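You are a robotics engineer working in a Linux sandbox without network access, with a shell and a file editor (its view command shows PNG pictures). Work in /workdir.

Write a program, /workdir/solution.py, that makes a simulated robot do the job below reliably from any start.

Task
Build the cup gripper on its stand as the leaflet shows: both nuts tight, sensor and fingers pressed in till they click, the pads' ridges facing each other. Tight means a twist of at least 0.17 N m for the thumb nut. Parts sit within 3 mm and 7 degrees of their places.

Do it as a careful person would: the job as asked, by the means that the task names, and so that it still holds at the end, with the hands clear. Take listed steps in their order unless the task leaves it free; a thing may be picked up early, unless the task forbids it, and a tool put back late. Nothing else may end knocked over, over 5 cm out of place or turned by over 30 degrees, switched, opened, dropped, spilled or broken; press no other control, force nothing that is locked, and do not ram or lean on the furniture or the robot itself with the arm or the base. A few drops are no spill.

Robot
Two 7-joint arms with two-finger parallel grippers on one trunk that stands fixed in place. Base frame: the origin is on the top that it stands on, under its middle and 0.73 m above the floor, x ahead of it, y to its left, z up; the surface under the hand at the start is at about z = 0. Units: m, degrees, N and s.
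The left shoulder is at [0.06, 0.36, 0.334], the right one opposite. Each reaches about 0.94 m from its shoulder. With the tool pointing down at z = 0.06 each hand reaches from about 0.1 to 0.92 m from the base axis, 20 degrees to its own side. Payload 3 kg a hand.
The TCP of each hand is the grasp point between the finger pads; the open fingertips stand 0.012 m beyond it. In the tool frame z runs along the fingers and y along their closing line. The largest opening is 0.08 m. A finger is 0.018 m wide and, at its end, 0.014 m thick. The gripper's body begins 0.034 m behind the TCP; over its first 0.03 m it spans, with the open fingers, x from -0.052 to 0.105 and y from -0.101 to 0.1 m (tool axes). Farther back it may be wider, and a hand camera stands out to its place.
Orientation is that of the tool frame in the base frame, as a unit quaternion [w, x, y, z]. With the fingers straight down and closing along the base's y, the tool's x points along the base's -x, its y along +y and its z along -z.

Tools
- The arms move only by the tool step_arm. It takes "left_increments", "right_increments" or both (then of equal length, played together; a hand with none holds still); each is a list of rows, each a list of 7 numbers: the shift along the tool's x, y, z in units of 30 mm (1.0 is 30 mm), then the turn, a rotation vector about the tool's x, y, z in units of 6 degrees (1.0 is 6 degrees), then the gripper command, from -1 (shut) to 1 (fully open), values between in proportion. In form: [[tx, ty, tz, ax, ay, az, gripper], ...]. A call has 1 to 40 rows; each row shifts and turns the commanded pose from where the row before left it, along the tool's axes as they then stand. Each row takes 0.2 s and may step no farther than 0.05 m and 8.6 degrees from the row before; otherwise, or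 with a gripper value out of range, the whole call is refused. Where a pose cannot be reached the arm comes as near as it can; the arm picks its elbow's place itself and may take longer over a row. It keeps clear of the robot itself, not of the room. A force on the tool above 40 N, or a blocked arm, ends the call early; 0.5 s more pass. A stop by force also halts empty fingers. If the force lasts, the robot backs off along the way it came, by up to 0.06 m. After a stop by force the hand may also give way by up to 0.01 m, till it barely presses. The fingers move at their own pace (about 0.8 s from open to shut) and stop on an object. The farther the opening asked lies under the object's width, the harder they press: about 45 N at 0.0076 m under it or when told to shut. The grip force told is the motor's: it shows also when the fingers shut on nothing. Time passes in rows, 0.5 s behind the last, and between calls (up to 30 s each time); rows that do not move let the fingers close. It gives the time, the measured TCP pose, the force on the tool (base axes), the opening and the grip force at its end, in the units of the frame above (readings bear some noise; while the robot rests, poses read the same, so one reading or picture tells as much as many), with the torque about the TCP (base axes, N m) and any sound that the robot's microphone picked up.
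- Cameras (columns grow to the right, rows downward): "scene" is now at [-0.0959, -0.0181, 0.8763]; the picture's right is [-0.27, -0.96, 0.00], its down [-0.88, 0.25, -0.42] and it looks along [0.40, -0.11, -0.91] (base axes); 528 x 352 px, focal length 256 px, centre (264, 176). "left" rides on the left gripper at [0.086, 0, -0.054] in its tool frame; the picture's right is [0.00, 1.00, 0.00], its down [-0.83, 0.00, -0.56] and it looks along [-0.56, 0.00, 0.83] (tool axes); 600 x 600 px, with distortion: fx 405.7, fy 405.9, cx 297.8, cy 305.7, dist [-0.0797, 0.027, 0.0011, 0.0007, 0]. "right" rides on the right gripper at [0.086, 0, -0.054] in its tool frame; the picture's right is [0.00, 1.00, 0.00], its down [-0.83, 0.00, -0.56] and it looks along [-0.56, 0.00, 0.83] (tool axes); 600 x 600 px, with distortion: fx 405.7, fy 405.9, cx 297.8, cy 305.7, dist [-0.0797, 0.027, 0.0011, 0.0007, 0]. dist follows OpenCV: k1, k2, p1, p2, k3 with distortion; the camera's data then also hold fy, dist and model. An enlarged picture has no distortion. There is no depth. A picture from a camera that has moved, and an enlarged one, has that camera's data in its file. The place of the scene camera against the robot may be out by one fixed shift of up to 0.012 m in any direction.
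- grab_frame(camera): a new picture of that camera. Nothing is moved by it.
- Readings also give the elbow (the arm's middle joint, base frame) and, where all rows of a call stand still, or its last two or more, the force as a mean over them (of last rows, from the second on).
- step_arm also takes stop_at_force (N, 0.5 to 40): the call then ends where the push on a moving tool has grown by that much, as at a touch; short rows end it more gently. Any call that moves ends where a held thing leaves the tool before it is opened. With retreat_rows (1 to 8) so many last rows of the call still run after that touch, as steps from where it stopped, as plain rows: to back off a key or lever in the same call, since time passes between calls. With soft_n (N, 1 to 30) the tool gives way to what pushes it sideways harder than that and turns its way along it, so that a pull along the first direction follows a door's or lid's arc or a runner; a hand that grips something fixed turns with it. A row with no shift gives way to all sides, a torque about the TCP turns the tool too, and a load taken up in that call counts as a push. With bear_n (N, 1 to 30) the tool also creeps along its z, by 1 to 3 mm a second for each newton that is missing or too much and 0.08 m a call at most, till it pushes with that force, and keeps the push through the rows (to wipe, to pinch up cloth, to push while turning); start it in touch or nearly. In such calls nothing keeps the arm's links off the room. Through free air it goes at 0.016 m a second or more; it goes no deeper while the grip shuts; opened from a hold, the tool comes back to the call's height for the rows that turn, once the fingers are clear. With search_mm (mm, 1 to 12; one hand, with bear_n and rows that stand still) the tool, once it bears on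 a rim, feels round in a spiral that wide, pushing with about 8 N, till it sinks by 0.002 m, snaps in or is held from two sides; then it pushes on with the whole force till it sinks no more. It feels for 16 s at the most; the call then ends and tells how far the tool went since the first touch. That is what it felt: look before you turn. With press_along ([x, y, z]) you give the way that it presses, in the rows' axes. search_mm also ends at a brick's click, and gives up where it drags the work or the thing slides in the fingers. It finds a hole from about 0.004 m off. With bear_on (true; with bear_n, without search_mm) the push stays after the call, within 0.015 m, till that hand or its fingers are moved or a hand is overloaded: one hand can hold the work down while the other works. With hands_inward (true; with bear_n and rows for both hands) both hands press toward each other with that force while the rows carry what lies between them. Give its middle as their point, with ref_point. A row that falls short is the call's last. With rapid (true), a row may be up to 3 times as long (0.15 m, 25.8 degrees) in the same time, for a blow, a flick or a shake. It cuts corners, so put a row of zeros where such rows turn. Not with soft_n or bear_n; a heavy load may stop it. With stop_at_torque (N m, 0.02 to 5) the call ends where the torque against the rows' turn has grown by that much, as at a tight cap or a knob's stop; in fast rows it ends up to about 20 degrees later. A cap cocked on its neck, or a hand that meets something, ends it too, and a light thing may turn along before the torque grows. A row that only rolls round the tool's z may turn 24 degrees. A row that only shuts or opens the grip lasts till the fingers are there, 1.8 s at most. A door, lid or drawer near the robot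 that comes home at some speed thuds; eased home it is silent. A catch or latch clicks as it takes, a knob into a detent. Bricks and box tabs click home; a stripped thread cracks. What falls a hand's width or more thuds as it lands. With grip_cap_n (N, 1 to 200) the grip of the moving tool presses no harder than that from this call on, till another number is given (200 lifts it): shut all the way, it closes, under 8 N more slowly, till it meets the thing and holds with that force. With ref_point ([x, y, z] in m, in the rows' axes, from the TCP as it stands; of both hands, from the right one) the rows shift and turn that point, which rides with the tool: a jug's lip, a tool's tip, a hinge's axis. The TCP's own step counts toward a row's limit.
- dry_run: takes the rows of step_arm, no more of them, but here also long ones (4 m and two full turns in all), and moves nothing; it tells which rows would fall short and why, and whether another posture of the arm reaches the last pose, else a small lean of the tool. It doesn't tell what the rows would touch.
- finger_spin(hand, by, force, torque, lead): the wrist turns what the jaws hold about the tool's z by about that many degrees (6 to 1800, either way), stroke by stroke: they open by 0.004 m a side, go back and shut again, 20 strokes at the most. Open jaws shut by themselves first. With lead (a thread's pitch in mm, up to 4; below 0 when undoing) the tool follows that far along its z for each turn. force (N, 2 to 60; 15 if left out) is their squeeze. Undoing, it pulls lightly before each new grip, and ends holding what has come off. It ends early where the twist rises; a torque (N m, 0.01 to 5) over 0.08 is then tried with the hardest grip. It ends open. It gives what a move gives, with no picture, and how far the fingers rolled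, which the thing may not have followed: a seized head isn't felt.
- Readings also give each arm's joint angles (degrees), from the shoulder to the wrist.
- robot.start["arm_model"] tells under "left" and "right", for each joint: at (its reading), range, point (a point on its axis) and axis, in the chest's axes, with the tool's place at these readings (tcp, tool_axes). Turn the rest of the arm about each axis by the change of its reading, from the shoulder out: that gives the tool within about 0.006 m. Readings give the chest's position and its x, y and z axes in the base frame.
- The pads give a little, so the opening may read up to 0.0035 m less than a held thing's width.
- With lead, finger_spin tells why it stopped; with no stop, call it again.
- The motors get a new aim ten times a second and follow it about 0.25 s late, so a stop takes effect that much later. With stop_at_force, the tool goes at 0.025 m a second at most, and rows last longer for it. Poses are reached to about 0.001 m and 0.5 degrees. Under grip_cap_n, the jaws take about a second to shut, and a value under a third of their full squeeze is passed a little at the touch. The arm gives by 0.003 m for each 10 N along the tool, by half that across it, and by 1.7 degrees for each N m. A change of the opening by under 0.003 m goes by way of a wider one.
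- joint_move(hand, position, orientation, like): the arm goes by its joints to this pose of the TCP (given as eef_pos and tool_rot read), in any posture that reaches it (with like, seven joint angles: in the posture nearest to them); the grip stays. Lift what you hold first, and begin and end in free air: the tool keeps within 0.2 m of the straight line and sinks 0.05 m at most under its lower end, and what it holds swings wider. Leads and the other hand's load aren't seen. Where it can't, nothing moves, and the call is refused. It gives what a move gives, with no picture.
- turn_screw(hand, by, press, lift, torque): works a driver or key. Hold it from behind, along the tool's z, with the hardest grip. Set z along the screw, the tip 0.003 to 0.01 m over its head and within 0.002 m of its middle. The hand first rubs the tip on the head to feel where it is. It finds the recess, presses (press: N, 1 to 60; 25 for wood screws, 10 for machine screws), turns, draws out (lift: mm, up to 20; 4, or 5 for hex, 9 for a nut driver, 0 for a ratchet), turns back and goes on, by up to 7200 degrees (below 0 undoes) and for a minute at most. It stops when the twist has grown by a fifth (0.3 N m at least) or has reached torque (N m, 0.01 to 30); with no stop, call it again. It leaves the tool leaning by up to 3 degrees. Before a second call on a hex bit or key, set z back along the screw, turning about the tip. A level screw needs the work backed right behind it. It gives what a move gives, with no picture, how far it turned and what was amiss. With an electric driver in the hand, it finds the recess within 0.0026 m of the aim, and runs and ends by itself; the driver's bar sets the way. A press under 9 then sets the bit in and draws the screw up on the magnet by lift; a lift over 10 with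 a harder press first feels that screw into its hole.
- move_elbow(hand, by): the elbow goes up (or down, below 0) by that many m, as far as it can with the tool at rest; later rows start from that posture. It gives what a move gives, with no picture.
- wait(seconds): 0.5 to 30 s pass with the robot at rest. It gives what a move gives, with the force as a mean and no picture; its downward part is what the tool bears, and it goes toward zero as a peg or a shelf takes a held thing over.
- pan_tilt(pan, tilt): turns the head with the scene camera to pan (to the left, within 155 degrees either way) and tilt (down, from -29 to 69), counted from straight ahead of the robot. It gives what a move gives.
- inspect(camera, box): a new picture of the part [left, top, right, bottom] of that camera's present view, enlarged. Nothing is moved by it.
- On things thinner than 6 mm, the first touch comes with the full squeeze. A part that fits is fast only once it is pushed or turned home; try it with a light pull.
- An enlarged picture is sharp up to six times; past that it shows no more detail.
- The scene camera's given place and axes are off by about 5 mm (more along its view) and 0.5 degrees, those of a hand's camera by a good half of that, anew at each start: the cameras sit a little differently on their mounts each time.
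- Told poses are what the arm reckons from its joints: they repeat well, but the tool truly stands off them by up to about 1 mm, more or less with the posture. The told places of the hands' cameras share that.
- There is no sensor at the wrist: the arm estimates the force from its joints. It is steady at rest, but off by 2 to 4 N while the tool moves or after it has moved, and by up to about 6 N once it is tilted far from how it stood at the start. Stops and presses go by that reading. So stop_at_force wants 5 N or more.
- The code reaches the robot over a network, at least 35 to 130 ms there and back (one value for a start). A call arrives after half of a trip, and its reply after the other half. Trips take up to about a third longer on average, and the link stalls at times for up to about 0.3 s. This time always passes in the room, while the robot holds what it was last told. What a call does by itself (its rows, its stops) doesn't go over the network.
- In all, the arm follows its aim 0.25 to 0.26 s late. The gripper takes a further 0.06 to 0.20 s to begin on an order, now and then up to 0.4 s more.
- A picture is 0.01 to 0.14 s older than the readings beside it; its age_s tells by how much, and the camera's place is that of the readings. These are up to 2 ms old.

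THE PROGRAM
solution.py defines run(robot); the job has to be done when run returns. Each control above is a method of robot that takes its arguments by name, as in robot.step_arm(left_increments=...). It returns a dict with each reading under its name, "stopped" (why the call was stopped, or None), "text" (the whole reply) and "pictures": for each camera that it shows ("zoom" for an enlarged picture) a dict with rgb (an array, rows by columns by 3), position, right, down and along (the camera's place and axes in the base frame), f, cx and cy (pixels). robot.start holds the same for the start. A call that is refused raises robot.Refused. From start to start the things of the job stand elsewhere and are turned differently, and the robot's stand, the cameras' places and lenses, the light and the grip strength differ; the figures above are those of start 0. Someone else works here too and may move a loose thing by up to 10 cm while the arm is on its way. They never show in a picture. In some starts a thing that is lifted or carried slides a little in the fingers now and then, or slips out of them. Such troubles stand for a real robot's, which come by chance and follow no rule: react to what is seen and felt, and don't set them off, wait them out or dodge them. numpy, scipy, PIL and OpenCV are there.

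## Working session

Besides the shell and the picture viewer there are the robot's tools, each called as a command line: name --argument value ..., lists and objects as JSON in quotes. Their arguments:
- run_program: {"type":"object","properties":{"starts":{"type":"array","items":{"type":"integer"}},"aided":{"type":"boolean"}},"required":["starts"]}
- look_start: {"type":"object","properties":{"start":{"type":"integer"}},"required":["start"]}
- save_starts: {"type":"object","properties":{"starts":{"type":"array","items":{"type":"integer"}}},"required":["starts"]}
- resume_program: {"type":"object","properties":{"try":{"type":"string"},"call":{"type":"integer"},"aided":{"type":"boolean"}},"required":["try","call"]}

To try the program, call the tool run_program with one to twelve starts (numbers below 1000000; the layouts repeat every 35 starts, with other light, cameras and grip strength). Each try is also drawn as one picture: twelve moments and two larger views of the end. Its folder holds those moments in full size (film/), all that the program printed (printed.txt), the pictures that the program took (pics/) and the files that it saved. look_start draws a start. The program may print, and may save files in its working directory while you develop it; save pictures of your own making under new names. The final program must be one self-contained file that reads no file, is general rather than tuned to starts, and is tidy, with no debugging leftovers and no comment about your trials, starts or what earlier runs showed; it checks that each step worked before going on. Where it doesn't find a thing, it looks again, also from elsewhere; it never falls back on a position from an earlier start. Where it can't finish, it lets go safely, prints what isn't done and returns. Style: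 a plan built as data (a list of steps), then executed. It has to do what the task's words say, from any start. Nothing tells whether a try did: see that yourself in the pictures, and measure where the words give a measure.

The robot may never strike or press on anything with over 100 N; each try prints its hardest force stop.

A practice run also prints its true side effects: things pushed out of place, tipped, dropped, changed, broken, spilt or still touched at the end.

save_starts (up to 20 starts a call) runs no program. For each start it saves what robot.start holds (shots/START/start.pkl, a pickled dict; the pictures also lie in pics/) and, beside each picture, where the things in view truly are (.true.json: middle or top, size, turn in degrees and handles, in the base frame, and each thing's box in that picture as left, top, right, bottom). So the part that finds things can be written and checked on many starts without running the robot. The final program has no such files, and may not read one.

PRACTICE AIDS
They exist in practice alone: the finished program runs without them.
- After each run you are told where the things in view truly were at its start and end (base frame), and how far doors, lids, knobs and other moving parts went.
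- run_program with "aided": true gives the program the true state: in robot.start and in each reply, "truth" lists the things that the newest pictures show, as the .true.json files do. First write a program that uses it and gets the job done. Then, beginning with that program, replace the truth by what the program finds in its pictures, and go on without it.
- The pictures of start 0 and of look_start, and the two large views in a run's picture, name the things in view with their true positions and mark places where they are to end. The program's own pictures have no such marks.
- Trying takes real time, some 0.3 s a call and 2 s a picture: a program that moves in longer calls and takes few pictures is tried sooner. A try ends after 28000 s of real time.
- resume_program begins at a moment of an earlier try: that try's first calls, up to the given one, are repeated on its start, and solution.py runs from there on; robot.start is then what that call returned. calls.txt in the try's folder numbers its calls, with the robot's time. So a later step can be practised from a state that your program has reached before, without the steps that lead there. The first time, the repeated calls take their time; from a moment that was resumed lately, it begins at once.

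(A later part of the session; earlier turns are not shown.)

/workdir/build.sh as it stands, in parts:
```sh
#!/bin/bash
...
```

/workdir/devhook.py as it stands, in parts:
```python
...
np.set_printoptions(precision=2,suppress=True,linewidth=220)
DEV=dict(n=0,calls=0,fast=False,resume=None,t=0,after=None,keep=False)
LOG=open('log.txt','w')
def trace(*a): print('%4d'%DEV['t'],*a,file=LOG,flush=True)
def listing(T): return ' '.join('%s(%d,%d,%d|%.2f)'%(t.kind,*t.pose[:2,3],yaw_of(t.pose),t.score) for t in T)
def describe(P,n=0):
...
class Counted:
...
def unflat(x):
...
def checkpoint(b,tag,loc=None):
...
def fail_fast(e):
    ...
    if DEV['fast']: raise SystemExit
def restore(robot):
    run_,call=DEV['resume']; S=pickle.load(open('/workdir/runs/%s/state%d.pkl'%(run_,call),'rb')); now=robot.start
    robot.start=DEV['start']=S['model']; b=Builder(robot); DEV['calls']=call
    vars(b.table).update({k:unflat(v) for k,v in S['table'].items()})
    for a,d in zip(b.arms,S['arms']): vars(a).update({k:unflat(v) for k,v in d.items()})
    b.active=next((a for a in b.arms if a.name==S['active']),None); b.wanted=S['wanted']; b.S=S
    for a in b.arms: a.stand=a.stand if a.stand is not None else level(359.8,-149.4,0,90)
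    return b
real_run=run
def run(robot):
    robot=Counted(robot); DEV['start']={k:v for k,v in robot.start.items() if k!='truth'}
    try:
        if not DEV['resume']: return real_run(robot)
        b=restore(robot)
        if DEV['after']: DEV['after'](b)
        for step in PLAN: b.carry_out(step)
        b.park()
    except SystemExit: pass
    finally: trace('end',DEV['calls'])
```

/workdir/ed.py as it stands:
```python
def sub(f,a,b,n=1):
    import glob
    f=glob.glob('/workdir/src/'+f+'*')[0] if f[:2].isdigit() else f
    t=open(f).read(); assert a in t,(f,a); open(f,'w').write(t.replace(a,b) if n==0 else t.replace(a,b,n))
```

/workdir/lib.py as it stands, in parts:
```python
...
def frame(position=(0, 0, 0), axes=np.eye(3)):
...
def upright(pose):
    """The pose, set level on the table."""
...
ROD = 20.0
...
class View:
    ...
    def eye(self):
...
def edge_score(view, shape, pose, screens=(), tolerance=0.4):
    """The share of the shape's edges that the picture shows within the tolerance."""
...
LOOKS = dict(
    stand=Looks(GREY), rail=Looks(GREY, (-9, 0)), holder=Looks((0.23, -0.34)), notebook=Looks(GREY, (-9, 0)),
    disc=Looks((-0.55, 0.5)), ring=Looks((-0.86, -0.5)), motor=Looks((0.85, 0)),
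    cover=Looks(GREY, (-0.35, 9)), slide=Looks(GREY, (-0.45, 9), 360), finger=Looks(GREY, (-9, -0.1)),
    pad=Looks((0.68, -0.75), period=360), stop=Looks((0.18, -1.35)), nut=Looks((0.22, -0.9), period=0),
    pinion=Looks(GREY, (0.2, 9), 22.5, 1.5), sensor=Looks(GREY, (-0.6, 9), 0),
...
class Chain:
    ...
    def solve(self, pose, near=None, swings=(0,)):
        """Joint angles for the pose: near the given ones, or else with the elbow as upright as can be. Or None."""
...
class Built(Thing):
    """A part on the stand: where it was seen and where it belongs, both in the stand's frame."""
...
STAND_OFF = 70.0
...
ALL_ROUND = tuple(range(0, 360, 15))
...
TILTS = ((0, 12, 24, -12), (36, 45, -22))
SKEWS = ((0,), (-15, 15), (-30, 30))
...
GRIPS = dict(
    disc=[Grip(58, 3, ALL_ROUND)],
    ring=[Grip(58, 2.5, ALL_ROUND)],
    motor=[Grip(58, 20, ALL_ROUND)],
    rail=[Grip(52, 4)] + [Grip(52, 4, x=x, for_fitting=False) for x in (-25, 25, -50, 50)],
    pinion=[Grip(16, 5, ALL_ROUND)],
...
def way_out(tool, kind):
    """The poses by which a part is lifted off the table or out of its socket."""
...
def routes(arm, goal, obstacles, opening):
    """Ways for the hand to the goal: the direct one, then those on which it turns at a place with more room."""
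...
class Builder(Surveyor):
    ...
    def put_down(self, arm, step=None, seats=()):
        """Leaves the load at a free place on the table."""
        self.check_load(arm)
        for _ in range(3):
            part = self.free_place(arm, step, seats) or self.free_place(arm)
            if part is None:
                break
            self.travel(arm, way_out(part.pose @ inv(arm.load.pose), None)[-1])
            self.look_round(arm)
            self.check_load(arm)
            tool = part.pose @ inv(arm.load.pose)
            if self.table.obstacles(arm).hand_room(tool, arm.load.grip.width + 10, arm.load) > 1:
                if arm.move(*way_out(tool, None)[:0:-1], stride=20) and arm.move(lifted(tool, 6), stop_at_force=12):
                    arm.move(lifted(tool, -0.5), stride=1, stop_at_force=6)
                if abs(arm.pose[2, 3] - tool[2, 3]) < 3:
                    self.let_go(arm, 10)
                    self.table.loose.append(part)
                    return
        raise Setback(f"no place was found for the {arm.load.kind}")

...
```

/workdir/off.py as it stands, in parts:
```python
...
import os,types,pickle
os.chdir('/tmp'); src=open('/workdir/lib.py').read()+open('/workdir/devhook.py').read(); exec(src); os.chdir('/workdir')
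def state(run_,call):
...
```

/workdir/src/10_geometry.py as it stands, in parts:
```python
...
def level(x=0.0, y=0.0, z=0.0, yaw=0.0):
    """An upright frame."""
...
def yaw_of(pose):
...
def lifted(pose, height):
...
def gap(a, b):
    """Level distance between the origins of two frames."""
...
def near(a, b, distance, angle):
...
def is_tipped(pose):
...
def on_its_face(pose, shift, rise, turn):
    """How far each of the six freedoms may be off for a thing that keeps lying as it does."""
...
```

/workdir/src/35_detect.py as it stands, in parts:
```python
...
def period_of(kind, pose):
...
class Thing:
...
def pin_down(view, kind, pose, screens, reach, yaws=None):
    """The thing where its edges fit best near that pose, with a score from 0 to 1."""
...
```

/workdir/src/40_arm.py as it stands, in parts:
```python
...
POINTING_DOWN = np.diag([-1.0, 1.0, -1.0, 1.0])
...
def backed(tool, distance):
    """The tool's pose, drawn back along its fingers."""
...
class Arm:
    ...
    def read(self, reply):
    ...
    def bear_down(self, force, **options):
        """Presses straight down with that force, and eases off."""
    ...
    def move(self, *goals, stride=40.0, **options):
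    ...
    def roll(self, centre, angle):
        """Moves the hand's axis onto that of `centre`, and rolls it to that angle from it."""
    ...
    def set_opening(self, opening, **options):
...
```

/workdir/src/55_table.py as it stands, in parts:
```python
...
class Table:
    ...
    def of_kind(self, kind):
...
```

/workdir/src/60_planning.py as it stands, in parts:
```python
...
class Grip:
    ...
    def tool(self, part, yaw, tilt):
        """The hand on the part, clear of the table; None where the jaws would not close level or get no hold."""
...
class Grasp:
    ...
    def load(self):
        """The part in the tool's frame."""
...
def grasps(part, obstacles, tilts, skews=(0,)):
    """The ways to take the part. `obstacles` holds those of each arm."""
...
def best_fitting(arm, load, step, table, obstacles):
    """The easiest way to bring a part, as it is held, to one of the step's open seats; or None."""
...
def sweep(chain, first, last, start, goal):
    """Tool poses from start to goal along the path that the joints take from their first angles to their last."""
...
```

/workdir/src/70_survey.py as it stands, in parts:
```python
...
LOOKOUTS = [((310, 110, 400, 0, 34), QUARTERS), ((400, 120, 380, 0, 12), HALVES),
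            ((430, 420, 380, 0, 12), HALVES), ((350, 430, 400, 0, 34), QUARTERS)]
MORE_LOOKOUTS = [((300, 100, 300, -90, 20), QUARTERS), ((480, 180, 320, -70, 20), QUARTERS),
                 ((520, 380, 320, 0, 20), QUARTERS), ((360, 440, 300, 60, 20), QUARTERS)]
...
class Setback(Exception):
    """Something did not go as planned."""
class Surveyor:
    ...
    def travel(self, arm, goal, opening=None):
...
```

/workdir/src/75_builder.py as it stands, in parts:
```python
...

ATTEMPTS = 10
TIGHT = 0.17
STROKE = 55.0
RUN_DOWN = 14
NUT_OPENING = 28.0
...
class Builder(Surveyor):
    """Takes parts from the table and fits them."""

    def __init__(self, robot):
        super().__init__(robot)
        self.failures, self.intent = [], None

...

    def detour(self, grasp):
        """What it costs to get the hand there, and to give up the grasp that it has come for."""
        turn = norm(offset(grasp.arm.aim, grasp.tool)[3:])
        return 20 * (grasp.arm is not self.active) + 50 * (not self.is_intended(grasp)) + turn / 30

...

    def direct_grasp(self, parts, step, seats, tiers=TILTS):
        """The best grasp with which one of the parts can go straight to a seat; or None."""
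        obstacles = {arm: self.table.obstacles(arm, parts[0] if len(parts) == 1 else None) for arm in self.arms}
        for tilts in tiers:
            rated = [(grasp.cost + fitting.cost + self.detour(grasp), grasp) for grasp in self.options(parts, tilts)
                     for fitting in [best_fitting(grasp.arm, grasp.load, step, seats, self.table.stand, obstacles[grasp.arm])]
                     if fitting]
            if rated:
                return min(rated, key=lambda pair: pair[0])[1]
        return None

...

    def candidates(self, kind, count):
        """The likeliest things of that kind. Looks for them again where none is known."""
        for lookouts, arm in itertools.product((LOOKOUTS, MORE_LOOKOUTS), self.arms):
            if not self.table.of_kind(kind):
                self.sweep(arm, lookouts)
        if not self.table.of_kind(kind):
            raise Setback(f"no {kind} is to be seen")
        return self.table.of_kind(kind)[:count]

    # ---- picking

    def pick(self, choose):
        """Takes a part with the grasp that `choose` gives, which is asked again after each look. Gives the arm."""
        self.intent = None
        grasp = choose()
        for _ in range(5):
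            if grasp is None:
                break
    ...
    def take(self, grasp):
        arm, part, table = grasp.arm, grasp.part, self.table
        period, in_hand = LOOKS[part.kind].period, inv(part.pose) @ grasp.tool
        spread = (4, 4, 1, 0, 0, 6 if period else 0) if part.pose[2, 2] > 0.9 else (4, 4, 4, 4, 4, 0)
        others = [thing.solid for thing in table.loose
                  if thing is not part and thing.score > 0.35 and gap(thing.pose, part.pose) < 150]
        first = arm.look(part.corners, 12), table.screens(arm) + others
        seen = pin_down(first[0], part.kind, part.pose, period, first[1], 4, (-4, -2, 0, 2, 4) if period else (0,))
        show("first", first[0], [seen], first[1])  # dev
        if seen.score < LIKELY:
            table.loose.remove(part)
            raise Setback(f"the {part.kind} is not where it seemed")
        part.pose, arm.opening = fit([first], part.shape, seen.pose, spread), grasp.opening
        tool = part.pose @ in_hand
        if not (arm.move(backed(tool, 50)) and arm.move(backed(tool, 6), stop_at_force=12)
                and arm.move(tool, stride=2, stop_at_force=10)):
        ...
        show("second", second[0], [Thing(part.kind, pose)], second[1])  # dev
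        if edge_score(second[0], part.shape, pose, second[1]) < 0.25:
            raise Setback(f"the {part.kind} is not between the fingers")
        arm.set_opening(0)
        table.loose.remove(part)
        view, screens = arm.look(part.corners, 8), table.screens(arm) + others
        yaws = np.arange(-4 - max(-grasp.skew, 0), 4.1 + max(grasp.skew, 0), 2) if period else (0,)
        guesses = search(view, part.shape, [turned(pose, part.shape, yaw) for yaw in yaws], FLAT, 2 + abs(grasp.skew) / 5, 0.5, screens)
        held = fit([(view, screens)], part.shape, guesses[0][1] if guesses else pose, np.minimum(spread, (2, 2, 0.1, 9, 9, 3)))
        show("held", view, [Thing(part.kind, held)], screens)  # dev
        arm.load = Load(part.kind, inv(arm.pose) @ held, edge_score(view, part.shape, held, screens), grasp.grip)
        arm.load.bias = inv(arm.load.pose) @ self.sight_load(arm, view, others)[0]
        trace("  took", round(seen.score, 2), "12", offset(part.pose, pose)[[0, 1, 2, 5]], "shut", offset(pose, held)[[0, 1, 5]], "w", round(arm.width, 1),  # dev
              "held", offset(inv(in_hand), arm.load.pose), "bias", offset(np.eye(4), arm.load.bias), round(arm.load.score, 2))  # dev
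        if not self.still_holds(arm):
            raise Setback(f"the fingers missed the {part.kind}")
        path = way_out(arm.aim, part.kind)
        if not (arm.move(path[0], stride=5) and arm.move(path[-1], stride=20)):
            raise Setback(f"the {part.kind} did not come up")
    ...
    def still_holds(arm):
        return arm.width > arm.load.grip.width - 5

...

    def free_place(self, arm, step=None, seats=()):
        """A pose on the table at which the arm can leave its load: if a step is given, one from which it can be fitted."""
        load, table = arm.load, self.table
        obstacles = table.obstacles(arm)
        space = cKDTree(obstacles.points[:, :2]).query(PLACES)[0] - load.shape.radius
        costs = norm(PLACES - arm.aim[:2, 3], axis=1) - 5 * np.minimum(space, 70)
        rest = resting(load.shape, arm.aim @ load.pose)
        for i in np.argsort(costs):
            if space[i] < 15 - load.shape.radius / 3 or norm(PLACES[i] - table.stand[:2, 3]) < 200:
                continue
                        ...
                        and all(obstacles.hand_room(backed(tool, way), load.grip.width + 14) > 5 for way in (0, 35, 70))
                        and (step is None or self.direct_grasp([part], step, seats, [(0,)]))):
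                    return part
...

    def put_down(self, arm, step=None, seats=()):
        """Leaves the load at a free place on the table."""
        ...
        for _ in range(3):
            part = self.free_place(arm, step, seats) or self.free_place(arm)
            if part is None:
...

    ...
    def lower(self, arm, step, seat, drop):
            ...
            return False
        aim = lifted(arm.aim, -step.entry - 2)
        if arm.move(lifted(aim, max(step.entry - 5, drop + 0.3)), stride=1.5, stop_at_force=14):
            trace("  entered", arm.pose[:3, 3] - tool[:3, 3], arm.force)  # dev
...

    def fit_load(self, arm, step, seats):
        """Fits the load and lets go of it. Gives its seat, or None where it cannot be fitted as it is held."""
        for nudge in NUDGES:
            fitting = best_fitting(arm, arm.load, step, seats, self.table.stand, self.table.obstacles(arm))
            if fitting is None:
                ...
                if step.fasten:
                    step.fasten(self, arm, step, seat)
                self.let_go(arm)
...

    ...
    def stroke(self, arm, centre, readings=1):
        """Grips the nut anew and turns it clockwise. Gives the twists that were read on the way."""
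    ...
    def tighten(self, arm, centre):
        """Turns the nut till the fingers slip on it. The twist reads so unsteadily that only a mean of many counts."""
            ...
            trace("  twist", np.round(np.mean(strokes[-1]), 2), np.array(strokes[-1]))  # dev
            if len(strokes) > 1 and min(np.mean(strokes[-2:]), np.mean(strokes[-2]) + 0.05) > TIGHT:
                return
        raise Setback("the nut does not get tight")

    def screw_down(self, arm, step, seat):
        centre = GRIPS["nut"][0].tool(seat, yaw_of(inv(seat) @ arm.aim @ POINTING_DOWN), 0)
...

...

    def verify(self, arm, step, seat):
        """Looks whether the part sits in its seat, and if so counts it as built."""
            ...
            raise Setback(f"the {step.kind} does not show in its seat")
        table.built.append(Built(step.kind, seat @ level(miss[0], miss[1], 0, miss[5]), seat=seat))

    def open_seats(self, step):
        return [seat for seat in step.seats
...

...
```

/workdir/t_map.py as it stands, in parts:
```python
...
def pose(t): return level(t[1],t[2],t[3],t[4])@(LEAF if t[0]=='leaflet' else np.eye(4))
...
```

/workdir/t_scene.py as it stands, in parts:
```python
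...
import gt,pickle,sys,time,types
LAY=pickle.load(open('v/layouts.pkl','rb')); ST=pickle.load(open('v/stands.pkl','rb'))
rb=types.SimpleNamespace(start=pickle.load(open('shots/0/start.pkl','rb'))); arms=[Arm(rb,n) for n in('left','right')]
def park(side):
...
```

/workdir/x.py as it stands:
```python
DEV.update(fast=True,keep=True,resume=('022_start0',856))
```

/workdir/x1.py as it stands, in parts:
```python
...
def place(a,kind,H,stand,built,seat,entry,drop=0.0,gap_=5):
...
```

```bash
cd /workdir && cat > /tmp/e.py <<'E'
import sys; sys.path.insert(0,'/workdir')
from ed import sub
f='/workdir/src/75_builder.py'; t=open(f).read()
def between(a,b,new):
    global t
    i=t.index(a); j=t.index(b,i) if b else len(t); t=t[:i]+new+t[j:]
between('    def __init__(self, robot):','    def detour','''    def __init__(self, robot, steps):
        super().__init__(robot, {step.kind: len(step.seats) for step in steps})
        self.steps = {step.kind: step for step in steps}
        self.failures, self.intent, self.nuts = [], None, []

    # ---- choosing

    def stage(self, load):
        """Where the load has to go next."""
        step = self.steps[load.kind]
        return step.via if load.tipped and step.via else step

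    def options(self, parts, tilts, skews=(0,), but=(), more=()):
        found = [grasp for part in parts for grasp in
                 grasps(part, {arm: self.table.obstacles(arm, [part, *but], more) for arm in self.arms}, tilts, skews)]
        return [grasp for grasp in found
                if not any(arm is grasp.arm and near(tool, grasp.tool, 15, 10) for arm, tool in self.failures)]

''')
between('    def direct_grasp','    def candidates','''    def direct_grasp(self, parts, tiers=TILTS):
        """The best grasp with which one of the parts can go straight to the stand; or None."""
        obstacles = {arm: self.table.obstacles(arm, parts if len(parts) == 1 else ()) for arm in self.arms}
        for tilts in tiers:
            rated = [(grasp.cost + fitting.cost + self.detour(grasp), grasp) for grasp in self.options(parts, tilts)
                     for fitting in [best_fitting(grasp.arm, grasp.load, self.stage(grasp.load), self.table, obstacles[grasp.arm])]
                     if fitting]
            if rated:
                return min(rated, key=lambda pair: pair[0])[1]
        return None

    def any_grasp(self, parts, but=()):
        for skews, tilts in itertools.product(SKEWS, TILTS):
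            found = self.options(parts, tilts, skews, but)
            if found:
                return min(found, key=lambda grasp: grasp.cost + self.detour(grasp))
        return None

    def clearing_grasp(self, part):
        """A grasp of a neighbour that is in the part's way; or None."""
        neighbours = sorted((thing for thing in self.table.loose
                             if thing is not part and thing.kind in GRIPS and gap(thing.pose, part.pose) < 170),
                            key=lambda thing: norm(thing.cloud - part.middle, axis=1).min())
        for group in [[thing] for thing in neighbours] + [neighbours[:i + 1] for i in range(1, len(neighbours))]:
            grasp = self.any_grasp([part], group) and self.any_grasp(group)
            if grasp:
                return grasp
        return None

''')
between('    def candidates','    # ---- picking','''    def candidates(self, kind):
        """The likeliest things of that kind. Looks for them again where none is known."""
        for lookouts, arm in itertools.product((LOOKOUTS, MORE_LOOKOUTS), self.arms):
            if not self.table.of_kind(kind):
                self.sweep(arm, lookouts)
        if not self.table.of_kind(kind):
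            raise Setback(f"no {kind} is to be seen")
        return self.table.of_kind(kind)[:self.table.expected[kind]]

''')
t=t.replace('''        period, in_hand = LOOKS[part.kind].period, inv(part.pose) @ grasp.tool
        spread = (4, 4, 1, 0, 0, 6 if period else 0) if part.pose[2, 2] > 0.9 else (4, 4, 4, 4, 4, 0)
''','''        period, in_hand = period_of(part.kind, part.pose), inv(part.pose) @ grasp.tool
        spread = on_its_face(part.pose, 4, 1, 6 if period else 0)
''')
t=t.replace('pin_down(first[0], part.kind, part.pose, period, first[1]','pin_down(first[0], part.kind, part.pose, first[1]')
t=t.replace('np.minimum(spread, (2, 2, 0.1, 9, 9, 3)))','on_its_face(pose, 2, 0.1, 3 if period else 0))')
t=t.replace('edge_score(view, part.shape, held, screens), grasp.grip)','edge_score(view, part.shape, held, screens), grasp.grip, is_tipped(held))')
t=t.replace('return arm.width > arm.load.grip.width - 5','return arm.opening == 0 and arm.width > arm.load.grip.width - 5')
between('    def free_place','        load, table = arm.load, self.table','''    def free_place(self, arm, handy):
        """A pose on the table at which the arm can leave its load: if `handy`, one from which it can go to the stand."""
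''')
t=t.replace('''                        and (step is None or self.direct_grasp([part], step, seats, [(0,)]))):''','''                        and (not handy or self.direct_grasp([part], [(45 * load.tipped,)]))):''')
t=t.replace('def put_down(self, arm, step=None, seats=()):','def put_down(self, arm):')
t=t.replace('self.free_place(arm, step, seats) or self.free_place(arm)','self.free_place(arm, True) or self.free_place(arm, False)')
t=t.replace('def fit_load(self, arm, step, seats):','def fit_load(self, arm, step):')
t=t.replace('best_fitting(arm, arm.load, step, seats, self.table.stand, self.table.obstacles(arm))','best_fitting(arm, arm.load, step, self.table, self.table.obstacles(arm))')
t=t.replace('''        aim = lifted(arm.aim, -step.entry - 2)
''','''        aim, arm.clicked = lifted(arm.aim, -step.entry - 2), False
''')
between('    def screw_down','    def verify','''    def screw_down(self, arm, seat):
        centre = GRIPS["nut"][0].tool(Thing("nut", seat), yaw_of(inv(seat) @ arm.aim @ POINTING_DOWN), 0)
        self.nuts.append((arm, centre))
        arm.roll(arm.aim, STROKE)
        for _ in range(RUN_DOWN):
            self.stroke(arm, centre)
        self.tighten(arm, centre)

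    def retighten(self):
        """The second nut presses the stack down a little, so the first one is tried again."""
        arm, centre = self.nuts[0]
        self.travel(arm, backed(centre, 45), NUT_OPENING + 4)
        if not (arm.move(backed(centre, 20), stride=10) and arm.move(centre, stride=4, stop_at_force=12)):
            raise Setback("the fingers met something on the way to the nut")
        self.tighten(arm, centre)
        arm.move(backed(centre, 15), stride=4)
        arm.move(backed(centre, 50), stride=20)

    @staticmethod
    def press_home(_, arm, seat):
        arm.bear_down(8)

    @staticmethod
    def click_home(_, arm, seat):
        for force in (10, 18, 28):
            if not arm.clicked:
                arm.bear_down(force)
        if not arm.clicked:
            raise Setback(f"the {arm.load.kind} did not click")

''')
t=t.replace('''min(np.mean(strokes[-2:]), np.mean(strokes[-2]) + 0.05) > TIGHT:
                return
''','''min(np.mean(strokes[-2:]), np.mean(strokes[-2]) + 0.05) > TIGHT:
                arm.set_opening(NUT_OPENING)
                arm.roll(centre, 0)
                return
''')
t=t.replace('step.fasten(self, arm, step, seat)','step.fasten(self, arm, seat)')
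t=t.replace('''seat @ level(miss[0], miss[1], 0, miss[5]), seat=seat))
''','''seat @ level(miss[0], miss[1], 0, miss[5]), seat=seat))
        table.expected[step.kind] -= 1
''')
between('    def open_seats',None,'''    # ---- the steps of the plan

    def recover(self):
        """Brings the working hand into free air, after a setback."""
        arm = self.active
        if arm and arm.load and not self.still_holds(arm):
            arm.load = None
        if arm and arm.aim[2, 3] < 200:
            arm.move(backed(arm.aim, 40), stride=10, stop_at_force=20)

    def advance(self, step):
        """Fetches a part of the step and fits it; or else moves it, or what is in its way, to a better place."""
        def choose():
            parts = self.candidates(step.kind)
            return (self.direct_grasp(parts) or self.any_grasp(parts)
                    or next(filter(None, map(self.clearing_grasp, parts)), None))

        arm = self.active if self.active and self.active.load else self.pick(choose)
        stage = self.stage(arm.load)
        seat = self.fit_load(arm, stage) if stage.kind == step.kind else None
        if seat is None:
            self.put_down(arm)
        elif stage is step:
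            self.verify(arm, step, seat)
        else:
            self.table.loose.append(Thing(step.kind, self.table.stand @ seat, 1.0))

    def attempt(self, name, action):
        """Tells whether the action went without a setback."""
        try:
            action()
        except Setback as setback:
            print(f"{name}: {setback}")
            fail_fast(setback)  # dev
            self.recover()
            return False
        return True

    def add_parts(self, step):
        for _ in range(ATTEMPTS):
            if self.table.open_seats(step):
                checkpoint(self, step.kind)  # dev
                self.attempt(step.name, lambda: self.advance(step))
        if self.table.open_seats(step):
            raise Setback("it did not work after many attempts")

    def will_be_shut_in(self, part):
        """Whether the part can no longer be taken plainly once the parts before it are on the stand."""
        earlier = list(itertools.takewhile(lambda kind: kind != part.kind, self.steps))
        more = [Thing(kind, self.table.stand @ seat) for kind in earlier for seat in self.table.open_seats(self.steps[kind])]
        gone = [thing for thing in self.table.loose if thing.kind in earlier]
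        return bool(more) and not self.options([part], TILTS[0], but=gone, more=more) and not self.options(
            [part], TILTS[0], but=gone) == []

    def make_room(self):
        """Moves parts that lie close to the stand away while they can still be reached."""
        table = self.table

        def choose():
            close = [thing for thing in table.loose if thing.kind in GRIPS and thing.kind != "finger"
                     and gap(thing.pose, table.stand) < 190 and self.will_be_shut_in(thing)]
            return self.any_grasp(close)

        for _ in range(ATTEMPTS):
            if not (self.active and self.active.load or choose()):
                return
            checkpoint(self, "room")  # dev
            self.attempt("making room", lambda: self.put_down(
                self.active if self.active and self.active.load else self.pick(choose)))

    def withdraw(self):
        """Leaves what is still held on the table, and takes the hand away."""
        self.recover()
        if self.active and self.active.load:
            self.attempt("letting go", lambda: self.put_down(self.active))
        self.attempt("withdrawing", self.park)
''')
t=t.replace('ATTEMPTS = 10','ATTEMPTS = 12')
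open(f,'w').write(t)
E
python3 /tmp/e.py && cat > src/80_plan.py <<'E'
# -------------------------------------------------------------------- plan

@dataclass(frozen=True)
class Step:
    """One picture of the leaflet.

    seats:  where its parts go, in the stand's frame (x along the rods)
    onto:   the part that guides them in
    entry:  how far above its seat a part meets that guide
    drop:   how far it may slide down by itself, where the hand cannot follow
    snap:   the last bit of the way, which takes `fasten`
    turns:  the turns in the seat that make no difference
    lean:   how far from upright the hand may be
    aside:  how far to the side the part is held to look past it
    rolls:  the turns of the hand that must be within reach
    via:    where a part that lies on its side is stood up first"""
    name: str
    kind: str
    seats: list
    onto: str
    entry: float
    drop: float = 2
    snap: float = 0
    fasten: object = None
    turns: tuple = (0, 180)
    lean: float = 26
    aside: float = 55
    rolls: tuple = ()
    via: object = None

    def carry_out(self, builder):
        builder.add_parts(self)


@dataclass(frozen=True)
class Chore:
    """Work between the pictures of the leaflet."""
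    name: str
    carry_out: object


def pair(x, z):
    return [level(-x, 0, z), level(x, 0, z, 180)]


ON_A_NUT = Step("standing the sensor up", "sensor", pair(ROD, 124.6), "nut", entry=0, drop=0, turns=ALL_ROUND, lean=52)
PLAN = [
    Chore("looking over the table", Builder.survey),
    Chore("making room round the stand", Builder.make_room),
    Step("adapter disc", "disc", [level(z=28)], "stand", entry=87, drop=50, lean=14),
    Step("light ring", "ring", [level(z=40)], "stand", entry=75, drop=38, lean=14),
    Step("motor block", "motor", [level(z=50)], "stand", entry=65, drop=12),
    Chore("making room under the rail", Builder.make_room),
    Step("rail housing", "rail", [level(z=80)], "stand", entry=35, aside=85),
    Step("pinion", "pinion", [level(z=88)], "motor", entry=10, drop=8, lean=14),
    Step("toothed slides", "slide", pair(50, 88), "rail", entry=11, turns=(0,)),
    Step("end stops", "stop", pair(72.5, 88), "rail", entry=11),
    Step("cover plate", "cover", [level(z=99)], "stand", entry=16, aside=75),
    Step("thumb nuts", "nut", pair(ROD, 109), "stand", entry=6, snap=3.6, lean=3,
         fasten=Builder.screw_down, rolls=(-STROKE, STROKE)),
    Chore("checking the first nut", Builder.retighten),
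    Step("cup sensor", "sensor", [level(z=100.5)], "cover", entry=8.5, snap=2, lean=40,
         fasten=Builder.click_home, via=ON_A_NUT),
    Step("fingers", "finger", pair(50, 95.3), "slide", entry=15, snap=2, fasten=Builder.click_home),
    Step("cup pads", "pad", pair(50, 136.8), "finger", entry=30, snap=3, turns=(0,), fasten=Builder.press_home),
]


def run(robot):
    builder = Builder(robot, [step for step in PLAN if isinstance(step, Step)])
    for done, step in enumerate(PLAN):
        try:
            step.carry_out(builder)
        except (Setback, robot.Refused) as trouble:
            print(f"Stopped at {step.name}: {trouble}. Not done: {', '.join(rest.name for rest in PLAN[done:])}.")
            break
    else:
        print("The cup gripper is built.")
    builder.withdraw()
E
grep -n "wanted" src/*.py devhook.py | cut -c1-150
```

```text
devhook.py:44:      active=b.active and b.active.name,wanted=b.wanted,model=DEV['start'],seat=loc and loc.get('seat'),fseat=loc and loc['fitting'].sea
devhook.py:54:    b.active=next((a for a in b.arms if a.name==S['active']),None); b.wanted=S['wanted']; b.S=S
```

```bash
cd /workdir && cat > /tmp/e.py <<'E'
import sys; sys.path.insert(0,'/workdir')
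from ed import sub
f='/workdir/src/75_builder.py'; t=open(f).read()
i=t.index('    def will_be_shut_in'); j=t.index('    def make_room')
t=t[:i]+'''    def will_be_shut_in(self, part):
        """Whether the part gets harder to take once the parts before it are on the stand."""
        earlier = list(itertools.takewhile(lambda kind: kind != part.kind, self.steps))
        more = [Thing(kind, self.table.stand @ seat) for kind in earlier for seat in self.table.open_seats(self.steps[kind])]
        gone = [thing for thing in self.table.loose if thing.kind in earlier]
        for skews, tilts in itertools.product(SKEWS, TILTS):
            if self.options([part], tilts, skews, gone):
                return not self.options([part], tilts, skews, gone, more)
        return False

'''+t[j:]
open(f,'w').write(t)
sub('80','''        try:
            step.carry_out(builder)''','''        if done < DEV["step"]: continue  # dev
        DEV["step"] = done  # dev
        try:
            step.carry_out(builder)''')
sub('80','''    for done, step in enumerate(PLAN):''','''    builder = resumed(robot) or builder  # dev
    for done, step in enumerate(PLAN):''')
f='/workdir/devhook.py'; t=open(f).read()
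t=t.replace("keep=False)","keep=False,step=0,seen=set())")
t=t.replace("wanted=b.wanted,","step=DEV['step'],nuts=[(a.name,c) for a,c in b.nuts],")
t=t.replace("            extra={","""            for t in r.get('truth') or []:
                key=(t['name'],*np.round(np.array(t['centre'])/.004),round(t['tilt']/10))
                if key not in DEV['seen']: DEV['seen'].add(key); print('%4d'%DEV['t'],t['name'],np.round(np.array(t['centre'])*1000,1),t['yaw'],t['tilt'],file=TRUTH,flush=True)
            extra={""")
t=t.replace("LOG=open('log.txt','w')","LOG=open('log.txt','w'); TRUTH=open('truth.txt','w')")
i=t.index('def restore')
t=t[:i]+'''def restore(robot):
    run_,call=DEV['resume']; S=pickle.load(open('/workdir/runs/%s/state%d.pkl'%(run_,call),'rb'))
    robot.start=DEV['start']=S['model']; b=Builder(robot,[s for s in PLAN if isinstance(s,Step)]); DEV['calls']=call
    vars(b.table).update({k:unflat(v) for k,v in S['table'].items()})
    for a,d in zip(b.arms,S['arms']): vars(a).update({k:unflat(v) for k,v in d.items()})
    arm={a.name:a for a in b.arms}
    b.active=arm.get(S['active']); b.S=S; b.nuts=[(arm[n],c) for n,c in S.get('nuts',[])]
    if 'step' in S: DEV['step']=S['step']
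    else:
        for t in b.table.built[1:]: b.table.expected[t.kind]-=1
        DEV['step']=next(i for i,s in enumerate(PLAN) if isinstance(s,Step) and b.table.open_seats(s))
    for a in b.arms: a.stand=a.stand if a.stand is not None else level(359.8,-149.4,0,90)
    return b
def resumed(robot):
    if not DEV['resume']: return None
    b=restore(robot)
    if DEV['after']: DEV['after'](b)
    return b
real_run=run
def run(robot):
    robot=Counted(robot)
    if DEV['resume']: robot.start=pickle.load(open('/workdir/runs/%s/state%d.pkl'%DEV['resume'],'rb'))['model']
    DEV['start']={k:v for k,v in robot.start.items() if k!='truth'}
    try: real_run(robot)
    except SystemExit: pass
    except Exception: trace('CRASH',traceback.format_exc()); print('crash',traceback.format_exc()[-600:])
    finally: trace('end',DEV['calls'])
'''
open(f,'w').write(t)
E
python3 /tmp/e.py && ./build.sh lib.py && cat > t_plan.py <<'E'
# offline walk through the plan on the true layouts: python3 t_plan.py 0 1 2 ...
import sys; from off import *
LAY=pickle.load(open('v/layouts.pkl','rb')); ST=pickle.load(open('v/stands.pkl','rb'))
LAY[0].append(('pad',73,-479,0,-19,0))
for k,v in (pickle.load(open('v/more.pkl','rb')) if os.path.exists('v/more.pkl') else {}).items(): LAY[k]+=v
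LEAF=frame(axes=np.roll(np.eye(3),1,axis=0))
def thing(t):
    if t[5]>45:
        P=level(t[1],t[2],0,t[4])@LYING['sensor'][0]@level(z=-15.5); f=np.array([o[1:3] for o in cur if o[0]=='finger']).mean(0)
        P=min([level(t[1],t[2],0,np.degrees(np.arctan2(t[2]-f[1],t[1]-f[0])))@LYING['sensor'][0]@level(z=-15.5)],key=id); return Thing(t[0],P,.8)
    return Thing(t[0],level(t[1],t[2],t[3],t[4])@(LEAF if t[0]=='leaflet' else np.eye(4)),.8)
class Sim(Builder):
    def go(s,arm,goal,opening=None):
        if s.active not in (None,arm): s.go(s.active,s.active.parking) if False else s.jumpto(s.active,s.active.parking)
        path=next(routes(arm,goal,s.table.obstacles(arm),max(arm.width,opening or 0)),None)
        if path is None: raise Setback('no way '+describe(goal))
        s.active=arm; s.jumpto(arm,goal)
    def jumpto(s,arm,p): arm.aim=arm.pose=p; arm.joints=arm.chain.solve(p)
    def pick(s,choose):
        s.intent=None; g=choose()
        if g is None: raise Setback('no grasp')
        try: s.go(g.arm,backed(g.tool,STAND_OFF),g.opening)
        except Setback: s.failures.append((g.arm,g.tool)); raise
        tilt=np.degrees(np.arccos(-g.tool[2,2])); s.last='%s(%d,%d)%s t%d s%d'%(g.part.kind,*g.part.pose[:2,3],g.arm.name[0],round(tilt),g.skew)
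        if tilt>30: out.append(s.last)
        g.arm.load=g.load; g.arm.opening=0; g.arm.width=g.grip.width; s.table.loose.remove(g.part); s.jumpto(g.arm,way_out(g.tool,g.part.kind)[-1]); return g.arm
    def put_down(s,arm):
        p=s.free_place(arm,True); h=p is not None; p=p or s.free_place(arm,False)
        if p is None: raise Setback('no place')
        out.append('PUT %s%s'%(s.last,'' if h else ' unhandy')); s.go(arm,way_out(p.pose@inv(arm.load.pose),None)[-1]); arm.load=None; s.table.loose.append(p)
    def fit_load(s,arm,step):
        f=best_fitting(arm,arm.load,step,s.table,s.table.obstacles(arm))
        if f is None: return None
        above=lifted(s.table.stand@f.seat,step.entry+30)@inv(arm.load.pose); s.go(arm,above); arm.load=None
        if step.entry==0: out.append('perched')
        return f.seat
    def verify(s,arm,step,seat): s.table.built.append(Built(step.kind,seat,seat=seat)); s.table.expected[step.kind]-=1
    def recover(s): pass
    def attempt(s,name,action):
        try: action()
        except Setback as e:
            out.append('!%s: %s'%(name,e))
            if 'no grasp' in str(e) or 'no place' in str(e): raise
    def candidates(s,kind): return s.table.of_kind(kind)
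def checkpoint(*a): pass
rb=types.SimpleNamespace(start=pickle.load(open('shots/0/start.pkl','rb')))
for n in map(int,sys.argv[1:]):
    cur=LAY[n]; out=[]; t0=time.time(); b=Sim(rb,[s for s in PLAN if isinstance(s,Step)]); T=b.table; T.stand=upright(ST[n])
    TH=[thing(t) for t in cur]; T.leaflet=next((t for t in TH if t.kind=='leaflet'),Thing('leaflet',level(680,T.stand[1,3],0,-90)@LEAF)); T.loose=[t for t in TH if t.kind!='leaflet']
    if not T.of_kind('holder'): f=T.of_kind('finger'); T.loose.append(Thing('holder',level(*(f[0].pose[:2,3]+f[1].pose[:2,3])/2,0,yaw_of(f[0].pose))))
    for a in b.arms: b.jumpto(a,a.parking)
    for step in PLAN[1:]:
        if isinstance(step,Step):
            while len(T.of_kind(step.kind))<len(T.open_seats(step)): b.verify(None,step,T.open_seats(step)[0])
        try: b.make_room() if 'room' in step.name else isinstance(step,Step) and b.add_parts(step)
        except Setback as e:
            out.append('FAIL '+step.name+' '+listing(T.of_kind(step.kind) if isinstance(step,Step) else []))
            for a in b.arms: a.load=None
            if isinstance(step,Step):
                T.loose=[t for t in T.loose if t.kind!=step.kind]
                for seat in T.open_seats(step): b.verify(None,step,seat)
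    print(n,'%ds'%(time.time()-t0),' | '.join(out),flush=True)
E
export OMP_NUM_THREADS=1; (timeout 560 python3 t_plan.py $(seq 0 2 34) > v/r0.txt 2>&1 &) ; timeout 560 python3 t_plan.py $(seq 1 2 34) > v/r1.txt 2>&1; sleep 5; cat v/r0.txt v/r1.txt | cut -c1-420
```

```text
0 45s PUT slide(258,-245)l t12 s0 | sensor(239,-469)l t36 s0 | pad(73,-479)r t56 s15 | PUT pad(73,-479)r t56 s15
2 47s PUT slide(389,-170)r t12 s0
4 36s 
6 49s PUT pinion(341,151)r t0 s0 | stop(233,461)l t36 s0 | PUT stop(233,461)l t36 s0 | nut(115,-233)r t45 s0 | PUT nut(115,-233)r t45 s0 | pad(175,-275)l t45 s0 | PUT pad(175,-275)l t45 s0
8 61s PUT slide(118,-62)l t0 s0 | PUT nut(154,-192)l t12 s0
10 43s PUT slide(325,-140)l t0 s0 | PUT slide(378,-352)l t0 s0 | PUT stop(165,221)r t12 s0 | stop(169,274)l t45 s0 | PUT stop(169,274)l t45 s0
12 98s PUT sensor(407,-112)l t0 s0 | PUT slide(429,-234)r t12 s0 | PUT nut(288,-200)l t12 s0
14 63s PUT nut(343,-33)r t0 s0 | PUT rail(261,59)r t0 s0 | PUT cover(502,160)l t0 s0 | PUT pad(99,-200)l t22 s0
16 52s PUT nut(302,-405)l t12 s0
1 34s PUT cover(456,37)l t24 s0 | PUT nut(642,-170)r t22 s0
3 39s PUT cover(357,220)l t0 s0 | PUT rail(251,87)r t0 s0
5 62s PUT nut(427,106)r t12 s0
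7 72s PUT stop(420,-156)r t0 s0 | PUT rail(592,226)r t0 s0
9 68s PUT slide(334,-54)r t0 s0 | PUT disc(191,258)r t22 s0 | PUT cover(243,151)r t0 s0 | PUT nut(434,-31)r t12 s0 | PUT sensor(442,-231)r t0 s0 | sensor(362,-218)r t45 s0 | perched
11 31s PUT slide(298,-136)l t0 s0 | PUT cover(535,31)l t0 s0 | pad(202,-350)r t45 s0 | PUT pad(202,-350)r t45 s0
13 51s PUT pad(528,-165)l t0 s0 | PUT pad(408,-183)l t12 s0
15 95s PUT pinion(378,254)r t0 s0 | PUT disc(130,219)r t22 s0 | PUT slide(128,3)r t0 s0
17 93s PUT stop(423,-112)l t0 s0 | PUT nut(329,-245)l t0 s0 | PUT slide(127,-18)r t0 s0 | PUT slide(142,-224)l t22 s0 | PUT sensor(524,-59)l t0 s0 | PUT cover(512,-53)l t0 s0
```

```bash
cd /workdir && python3 - <<'E'
from ed import sub
sub('devhook.py',"    robot=Counted(robot)\n","    robot=Counted(robot)\n    if robot.start['time']<1: DEV['resume']=None\n")
E
echo "DEV.update(fast=False,keep=False,resume=('024_start0',1044))" > x.py && ./build.sh dev x.py && python3 -c "import solution" && rm -f log.txt truth.txt; export OMP_NUM_THREADS=1; nohup python3 t_plan.py $(seq 18 34) > v/r0.txt 2>&1 &
cd /workdir
```

```text
(no output)
```

resume_program --try "024_start0" --call 1044 --aided true

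```text
start 0: the program ran to its end; ended at 1370 s after 77 calls; force stops 0; side effects: none; picture: runs/025_start0/film.png
truly, at the start (base frame, m): adapter disc middle [0.175, 0.194, 0.006], turned 123.0 degrees; light ring middle [0.119, -0.137, 0.005], turned -163.0 degrees; motor block middle [0.263, 0.143, 0.024], turned -89.0 degrees; rail housing middle [0.371, 0.05, 0.009], turned -68.0 degrees; cover plate middle [0.368, 0.192, 0.005], turned -87.0 degrees; toothed slide middle [0.348, -0.486, 0.011], turned 99.0 degrees; end stop middle [0.454, 0.116, 0.011], turned -168.0 degrees; toothed slide middle [0.254, -0.212, 0.011], turned -82.0 degrees; end stop middle [0.495, 0.157, 0.011], turned -41.0 degrees; cup pad middle [0.317, -0.329, 0.017], turned 147.0 degrees; thumb nut middle [0.451, -0.126, 0.008], turned 8.0 degrees; gripper finger middle [0.426, -0.29, 0.048], turned -80.0 degrees; thumb nut middle [0.488, -0.027, 0.008], turned -160.0 degrees; gripper finger middle [0.448, -0.412, 0.048], turned -80.0 degrees; leaflet middle [0.662, -0.052, 0.133], turned -95.0 degrees; parts holder middle [0.437, -0.351, 0.012], turned -80.0 degrees
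truly, at the end (base frame, m): motor block middle [0.36, -0.15, 0.074], turned 90.0 degrees; rail housing middle [0.36, -0.149, 0.089], turned -89.0 degrees; cover plate middle [0.36, -0.15, 0.103], turned -90.0 degrees; toothed slide middle [0.361, -0.135, 0.099], turned 91.0 degrees; end stop middle [0.361, -0.222, 0.099], turned -89.0 degrees; cup pad middle [0.362, -0.196, 0.155], turned -90.0 degrees; toothed slide middle [0.361, -0.165, 0.099], turned -89.0 degrees; end stop middle [0.359, -0.076, 0.099], turned -89.0 degrees; cup pad middle [0.36, -0.104, 0.155], turned 90.0 degrees; thumb nut middle [0.36, -0.13, 0.116], turned -172.0 degrees; gripper finger middle [0.361, -0.199, 0.132], turned -90.0 degrees; thumb nut middle [0.36, -0.17, 0.116], turned -93.0 degrees; gripper finger middle [0.36, -0.101, 0.132], turned -90.0 degrees; cup sensor middle [0.36, -0.15, 0.117], turned -111.0 degrees
cup pads: the left hand has no way there
The cup gripper is built.
```

```bash
cd /workdir && grep -v '  # ' runs/025_start0/log.txt | cut -c1-260 | head -60; cat v/r0.txt | cut -c1-400
```

```text
   0 == checkpoint pad call 1044
   0 grasp right pad(70,-477,-19|0.78) [73 -480 28 yaw -94 tilt 55] 15 43.6697137936022 91
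1285   took 0.95 12 [-0.11  0.24 -0.6  -0.1 ] shut [ 1.83 -1.78 16.77] w 22.2 held [ 1.03 -2.41 -0.71 -0.14 -0.02 16.93] bias [-0.01  0.14  0.17  0.23  0.    0.01] 0.95
1289   load [-0.12 -0.06  0.07  0.09  0.    0.03] 0.95
1289   put pad(286,-389,-2|1.00)
1293   load [-0.14 -0.01  0.05  0.08  0.07  0.02] 0.95
1302 == checkpoint pad call 1074
1302 grasp left pad(286,-389,-2|1.00) [286 -389 24 yaw 177 tilt 0] 0 45.0 3
1306    dry left hand would fall short: row 36, 37, 38, 39, 40 (row 36: the arm would meet the other arm; short by 0.013 m and 0.0 degrees; no clear posture reaches the last pose from here; it does with the tool turned by [-11.0, -10.0, 0.0] degrees about the 
1306    dry left hand would fall short: row 39, 40 (row 39: the arm would meet the other arm; short by 0.024 m and 0.0 degrees; no clear posture reaches the last pose from here; it does with the tool turned by [-11.0, -10.0, 0.0] degrees about the base axes)
1306    dry left hand would fall short: row 39, 40 (row 39: the arm would meet the other arm; short by 0.033 m and 0.0 degrees; no clear posture reaches the last pose from here; it does with the tool turned by [-11.0, -10.0, 0.0] degrees about the base axes)
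1306    dry left hand would fall short: row 39, 40 (row 39: the arm would meet the other arm; short by 0.009 m and 0.0 degrees; no clear posture reaches the last pose from here; it does with the tool turned by [-11.0, -10.0, 0.0] degrees about the base axes)
1306    dry left hand would fall short: row 37, 39, 40 (row 37: the arm would meet the other arm; short by 0.014 m and 0.0 degrees; no clear posture reaches the last pose from here; it does with the tool turned by [-11.0, -10.0, 0.0] degrees about the base axe
1306    dry left hand would fall short: row 40 (row 40: the arm would meet the other arm; short by 0.046 m and 0.0 degrees; no clear posture reaches the last pose from here; it does with the tool turned by [-11.0, -10.0, 0.0] degrees about the base axes)
1306    dry left hand would fall short: row 40 (row 40: the arm would meet the other arm; short by 0.051 m and 0.0 degrees; no clear posture reaches the last pose from here; it does with the tool turned by [-11.0, -10.0, 0.0] degrees about the base axes)
1306 SETBACK the left hand has no way there
1306 == checkpoint pad call 1083
1306 grasp left pad(286,-389,-2|1.00) [287 -389 25 yaw 177 tilt -12] 0 45.0 31
1335   took 0.94 12 [-0.15 -0.01  0.35 -0.12] shut [0.64 0.72 0.56] w 30.8 held [ 0.58  0.21  0.64  0.08 -0.06  0.46] bias [ 0.37  0.07  0.07  0.16 -0.2  -0.17] 0.81
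1337   fitting [-50.   0. 137.   0.] 0.0 13
1342   load [ 0.25 -0.06 -0.07  0.1   0.58  0.12] 0.77
1346   load [-0.01 -0.01  0.02  0.01 -0.09  0.15] 0.79
1346   aim stand [ 359.73 -149.07   -0.21   90.26] base [-0.28 -0.1  -0.08]
1347    miss [ 0.3  -0.14  0.27]
1349   entered [ 0.6  -0.14 24.97] [-1.   0.8  0.8]
1351   lowered [0.3  0.26 1.17] [-1.9 -0.2  2.1]
1352 == checkpoint lowered call 1112
1354    bore 8 [ 0.38 -0.25  0.32] [-1.1  0.5  8. ] 
1359   seat [-0.13 -1.2   0.3   0.25  0.31 -0.8 ] 0.88 stand [-0.18  0.21  0.02  0.01 -0.03  0.09]
1369 end 1121
18 63s PUT stop(358,152)r t0 s0 | PUT sensor(470,-208)l t0 s0 | sensor(514,-266)r t45 s0 | perched | PUT pad(338,-330)l t0 s0
19 75s PUT sensor(332,-26)l t0 s0 | PUT slide(379,-110)l t0 s0 | PUT stop(445,25)l t0 s0 | ring(170,439)l t45 s0 | PUT ring(170,439)l t45 s0 | PUT cover(165,224)r t12 s0
20 50s PUT rail(170,200)r t12 s0 | sensor(525,-407)r t45 s0 | perched
21 46s PUT slide(588,-240)r t0 s0 | stop(58,191)r t36 s0 | PUT stop(58,191)r t36 s0 | stop(632,281)l t56 s0 | PUT stop(632,281)l t56 s0 | PUT nut(280,-14)l t12 s0
22 49s PUT ring(81,138)r t24 s0 | !end stops: no grasp | FAIL end stops stop(622,262,49|0.80) | PUT nut(272,56)r t12 s0 | PUT pad(270,1)r t12 s0
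23 62s PUT stop(479,180)l t12 s0 | PUT nut(521,108)r t12 s0
24 93s PUT sensor(306,68)r t0 s0 | PUT stop(381,232)r t22 s0 | PUT ring(215,507)l t24 s0 | PUT slide(194,-269)l t22 s0 | PUT nut(219,272)r t12 s0
25 41s PUT stop(523,168)r t0 s0 | nut(60,-186)r t36 s0 | PUT nut(60,-186)r t36 s0
26 59s PUT slide(394,-114)l t0 s0 | PUT slide(198,-66)r t0 s0 | stop(105,236)l t50 s0 | PUT stop(105,236)l t50 s0 | cover(45,97)r t45 s30 | PUT cover(45,97)r t45 s30 | pad(199,-350)r t45 s0 | PUT pad(199,-350)r t45 s0
27 31s PUT stop(527,280)l t12 s0 | PUT cover(486,159)l t12 s0
28 64s PUT sensor(349,74)l t0 s0
29 51s PUT nut(314,-143)l t0 s0 | PUT ring(145,244)r t22 s0 | PUT slide(438,-412)r t0 s0 | PUT slide(299,42)r t24 s0 | PUT pad(282,-34)l t12 s0
30 50s PUT ring(266,509)l t24 s0 | PUT cover(620,355)l t0 s0
31 37s PUT disc(117,227)r t22 s0
32 40s PUT ring(207,370)r t22 s0
33 54s PUT nut(360,51)r t0 s0 | PUT slide(556,-73)l t12 s0 | PUT stop(468,247)l t0 s0
```

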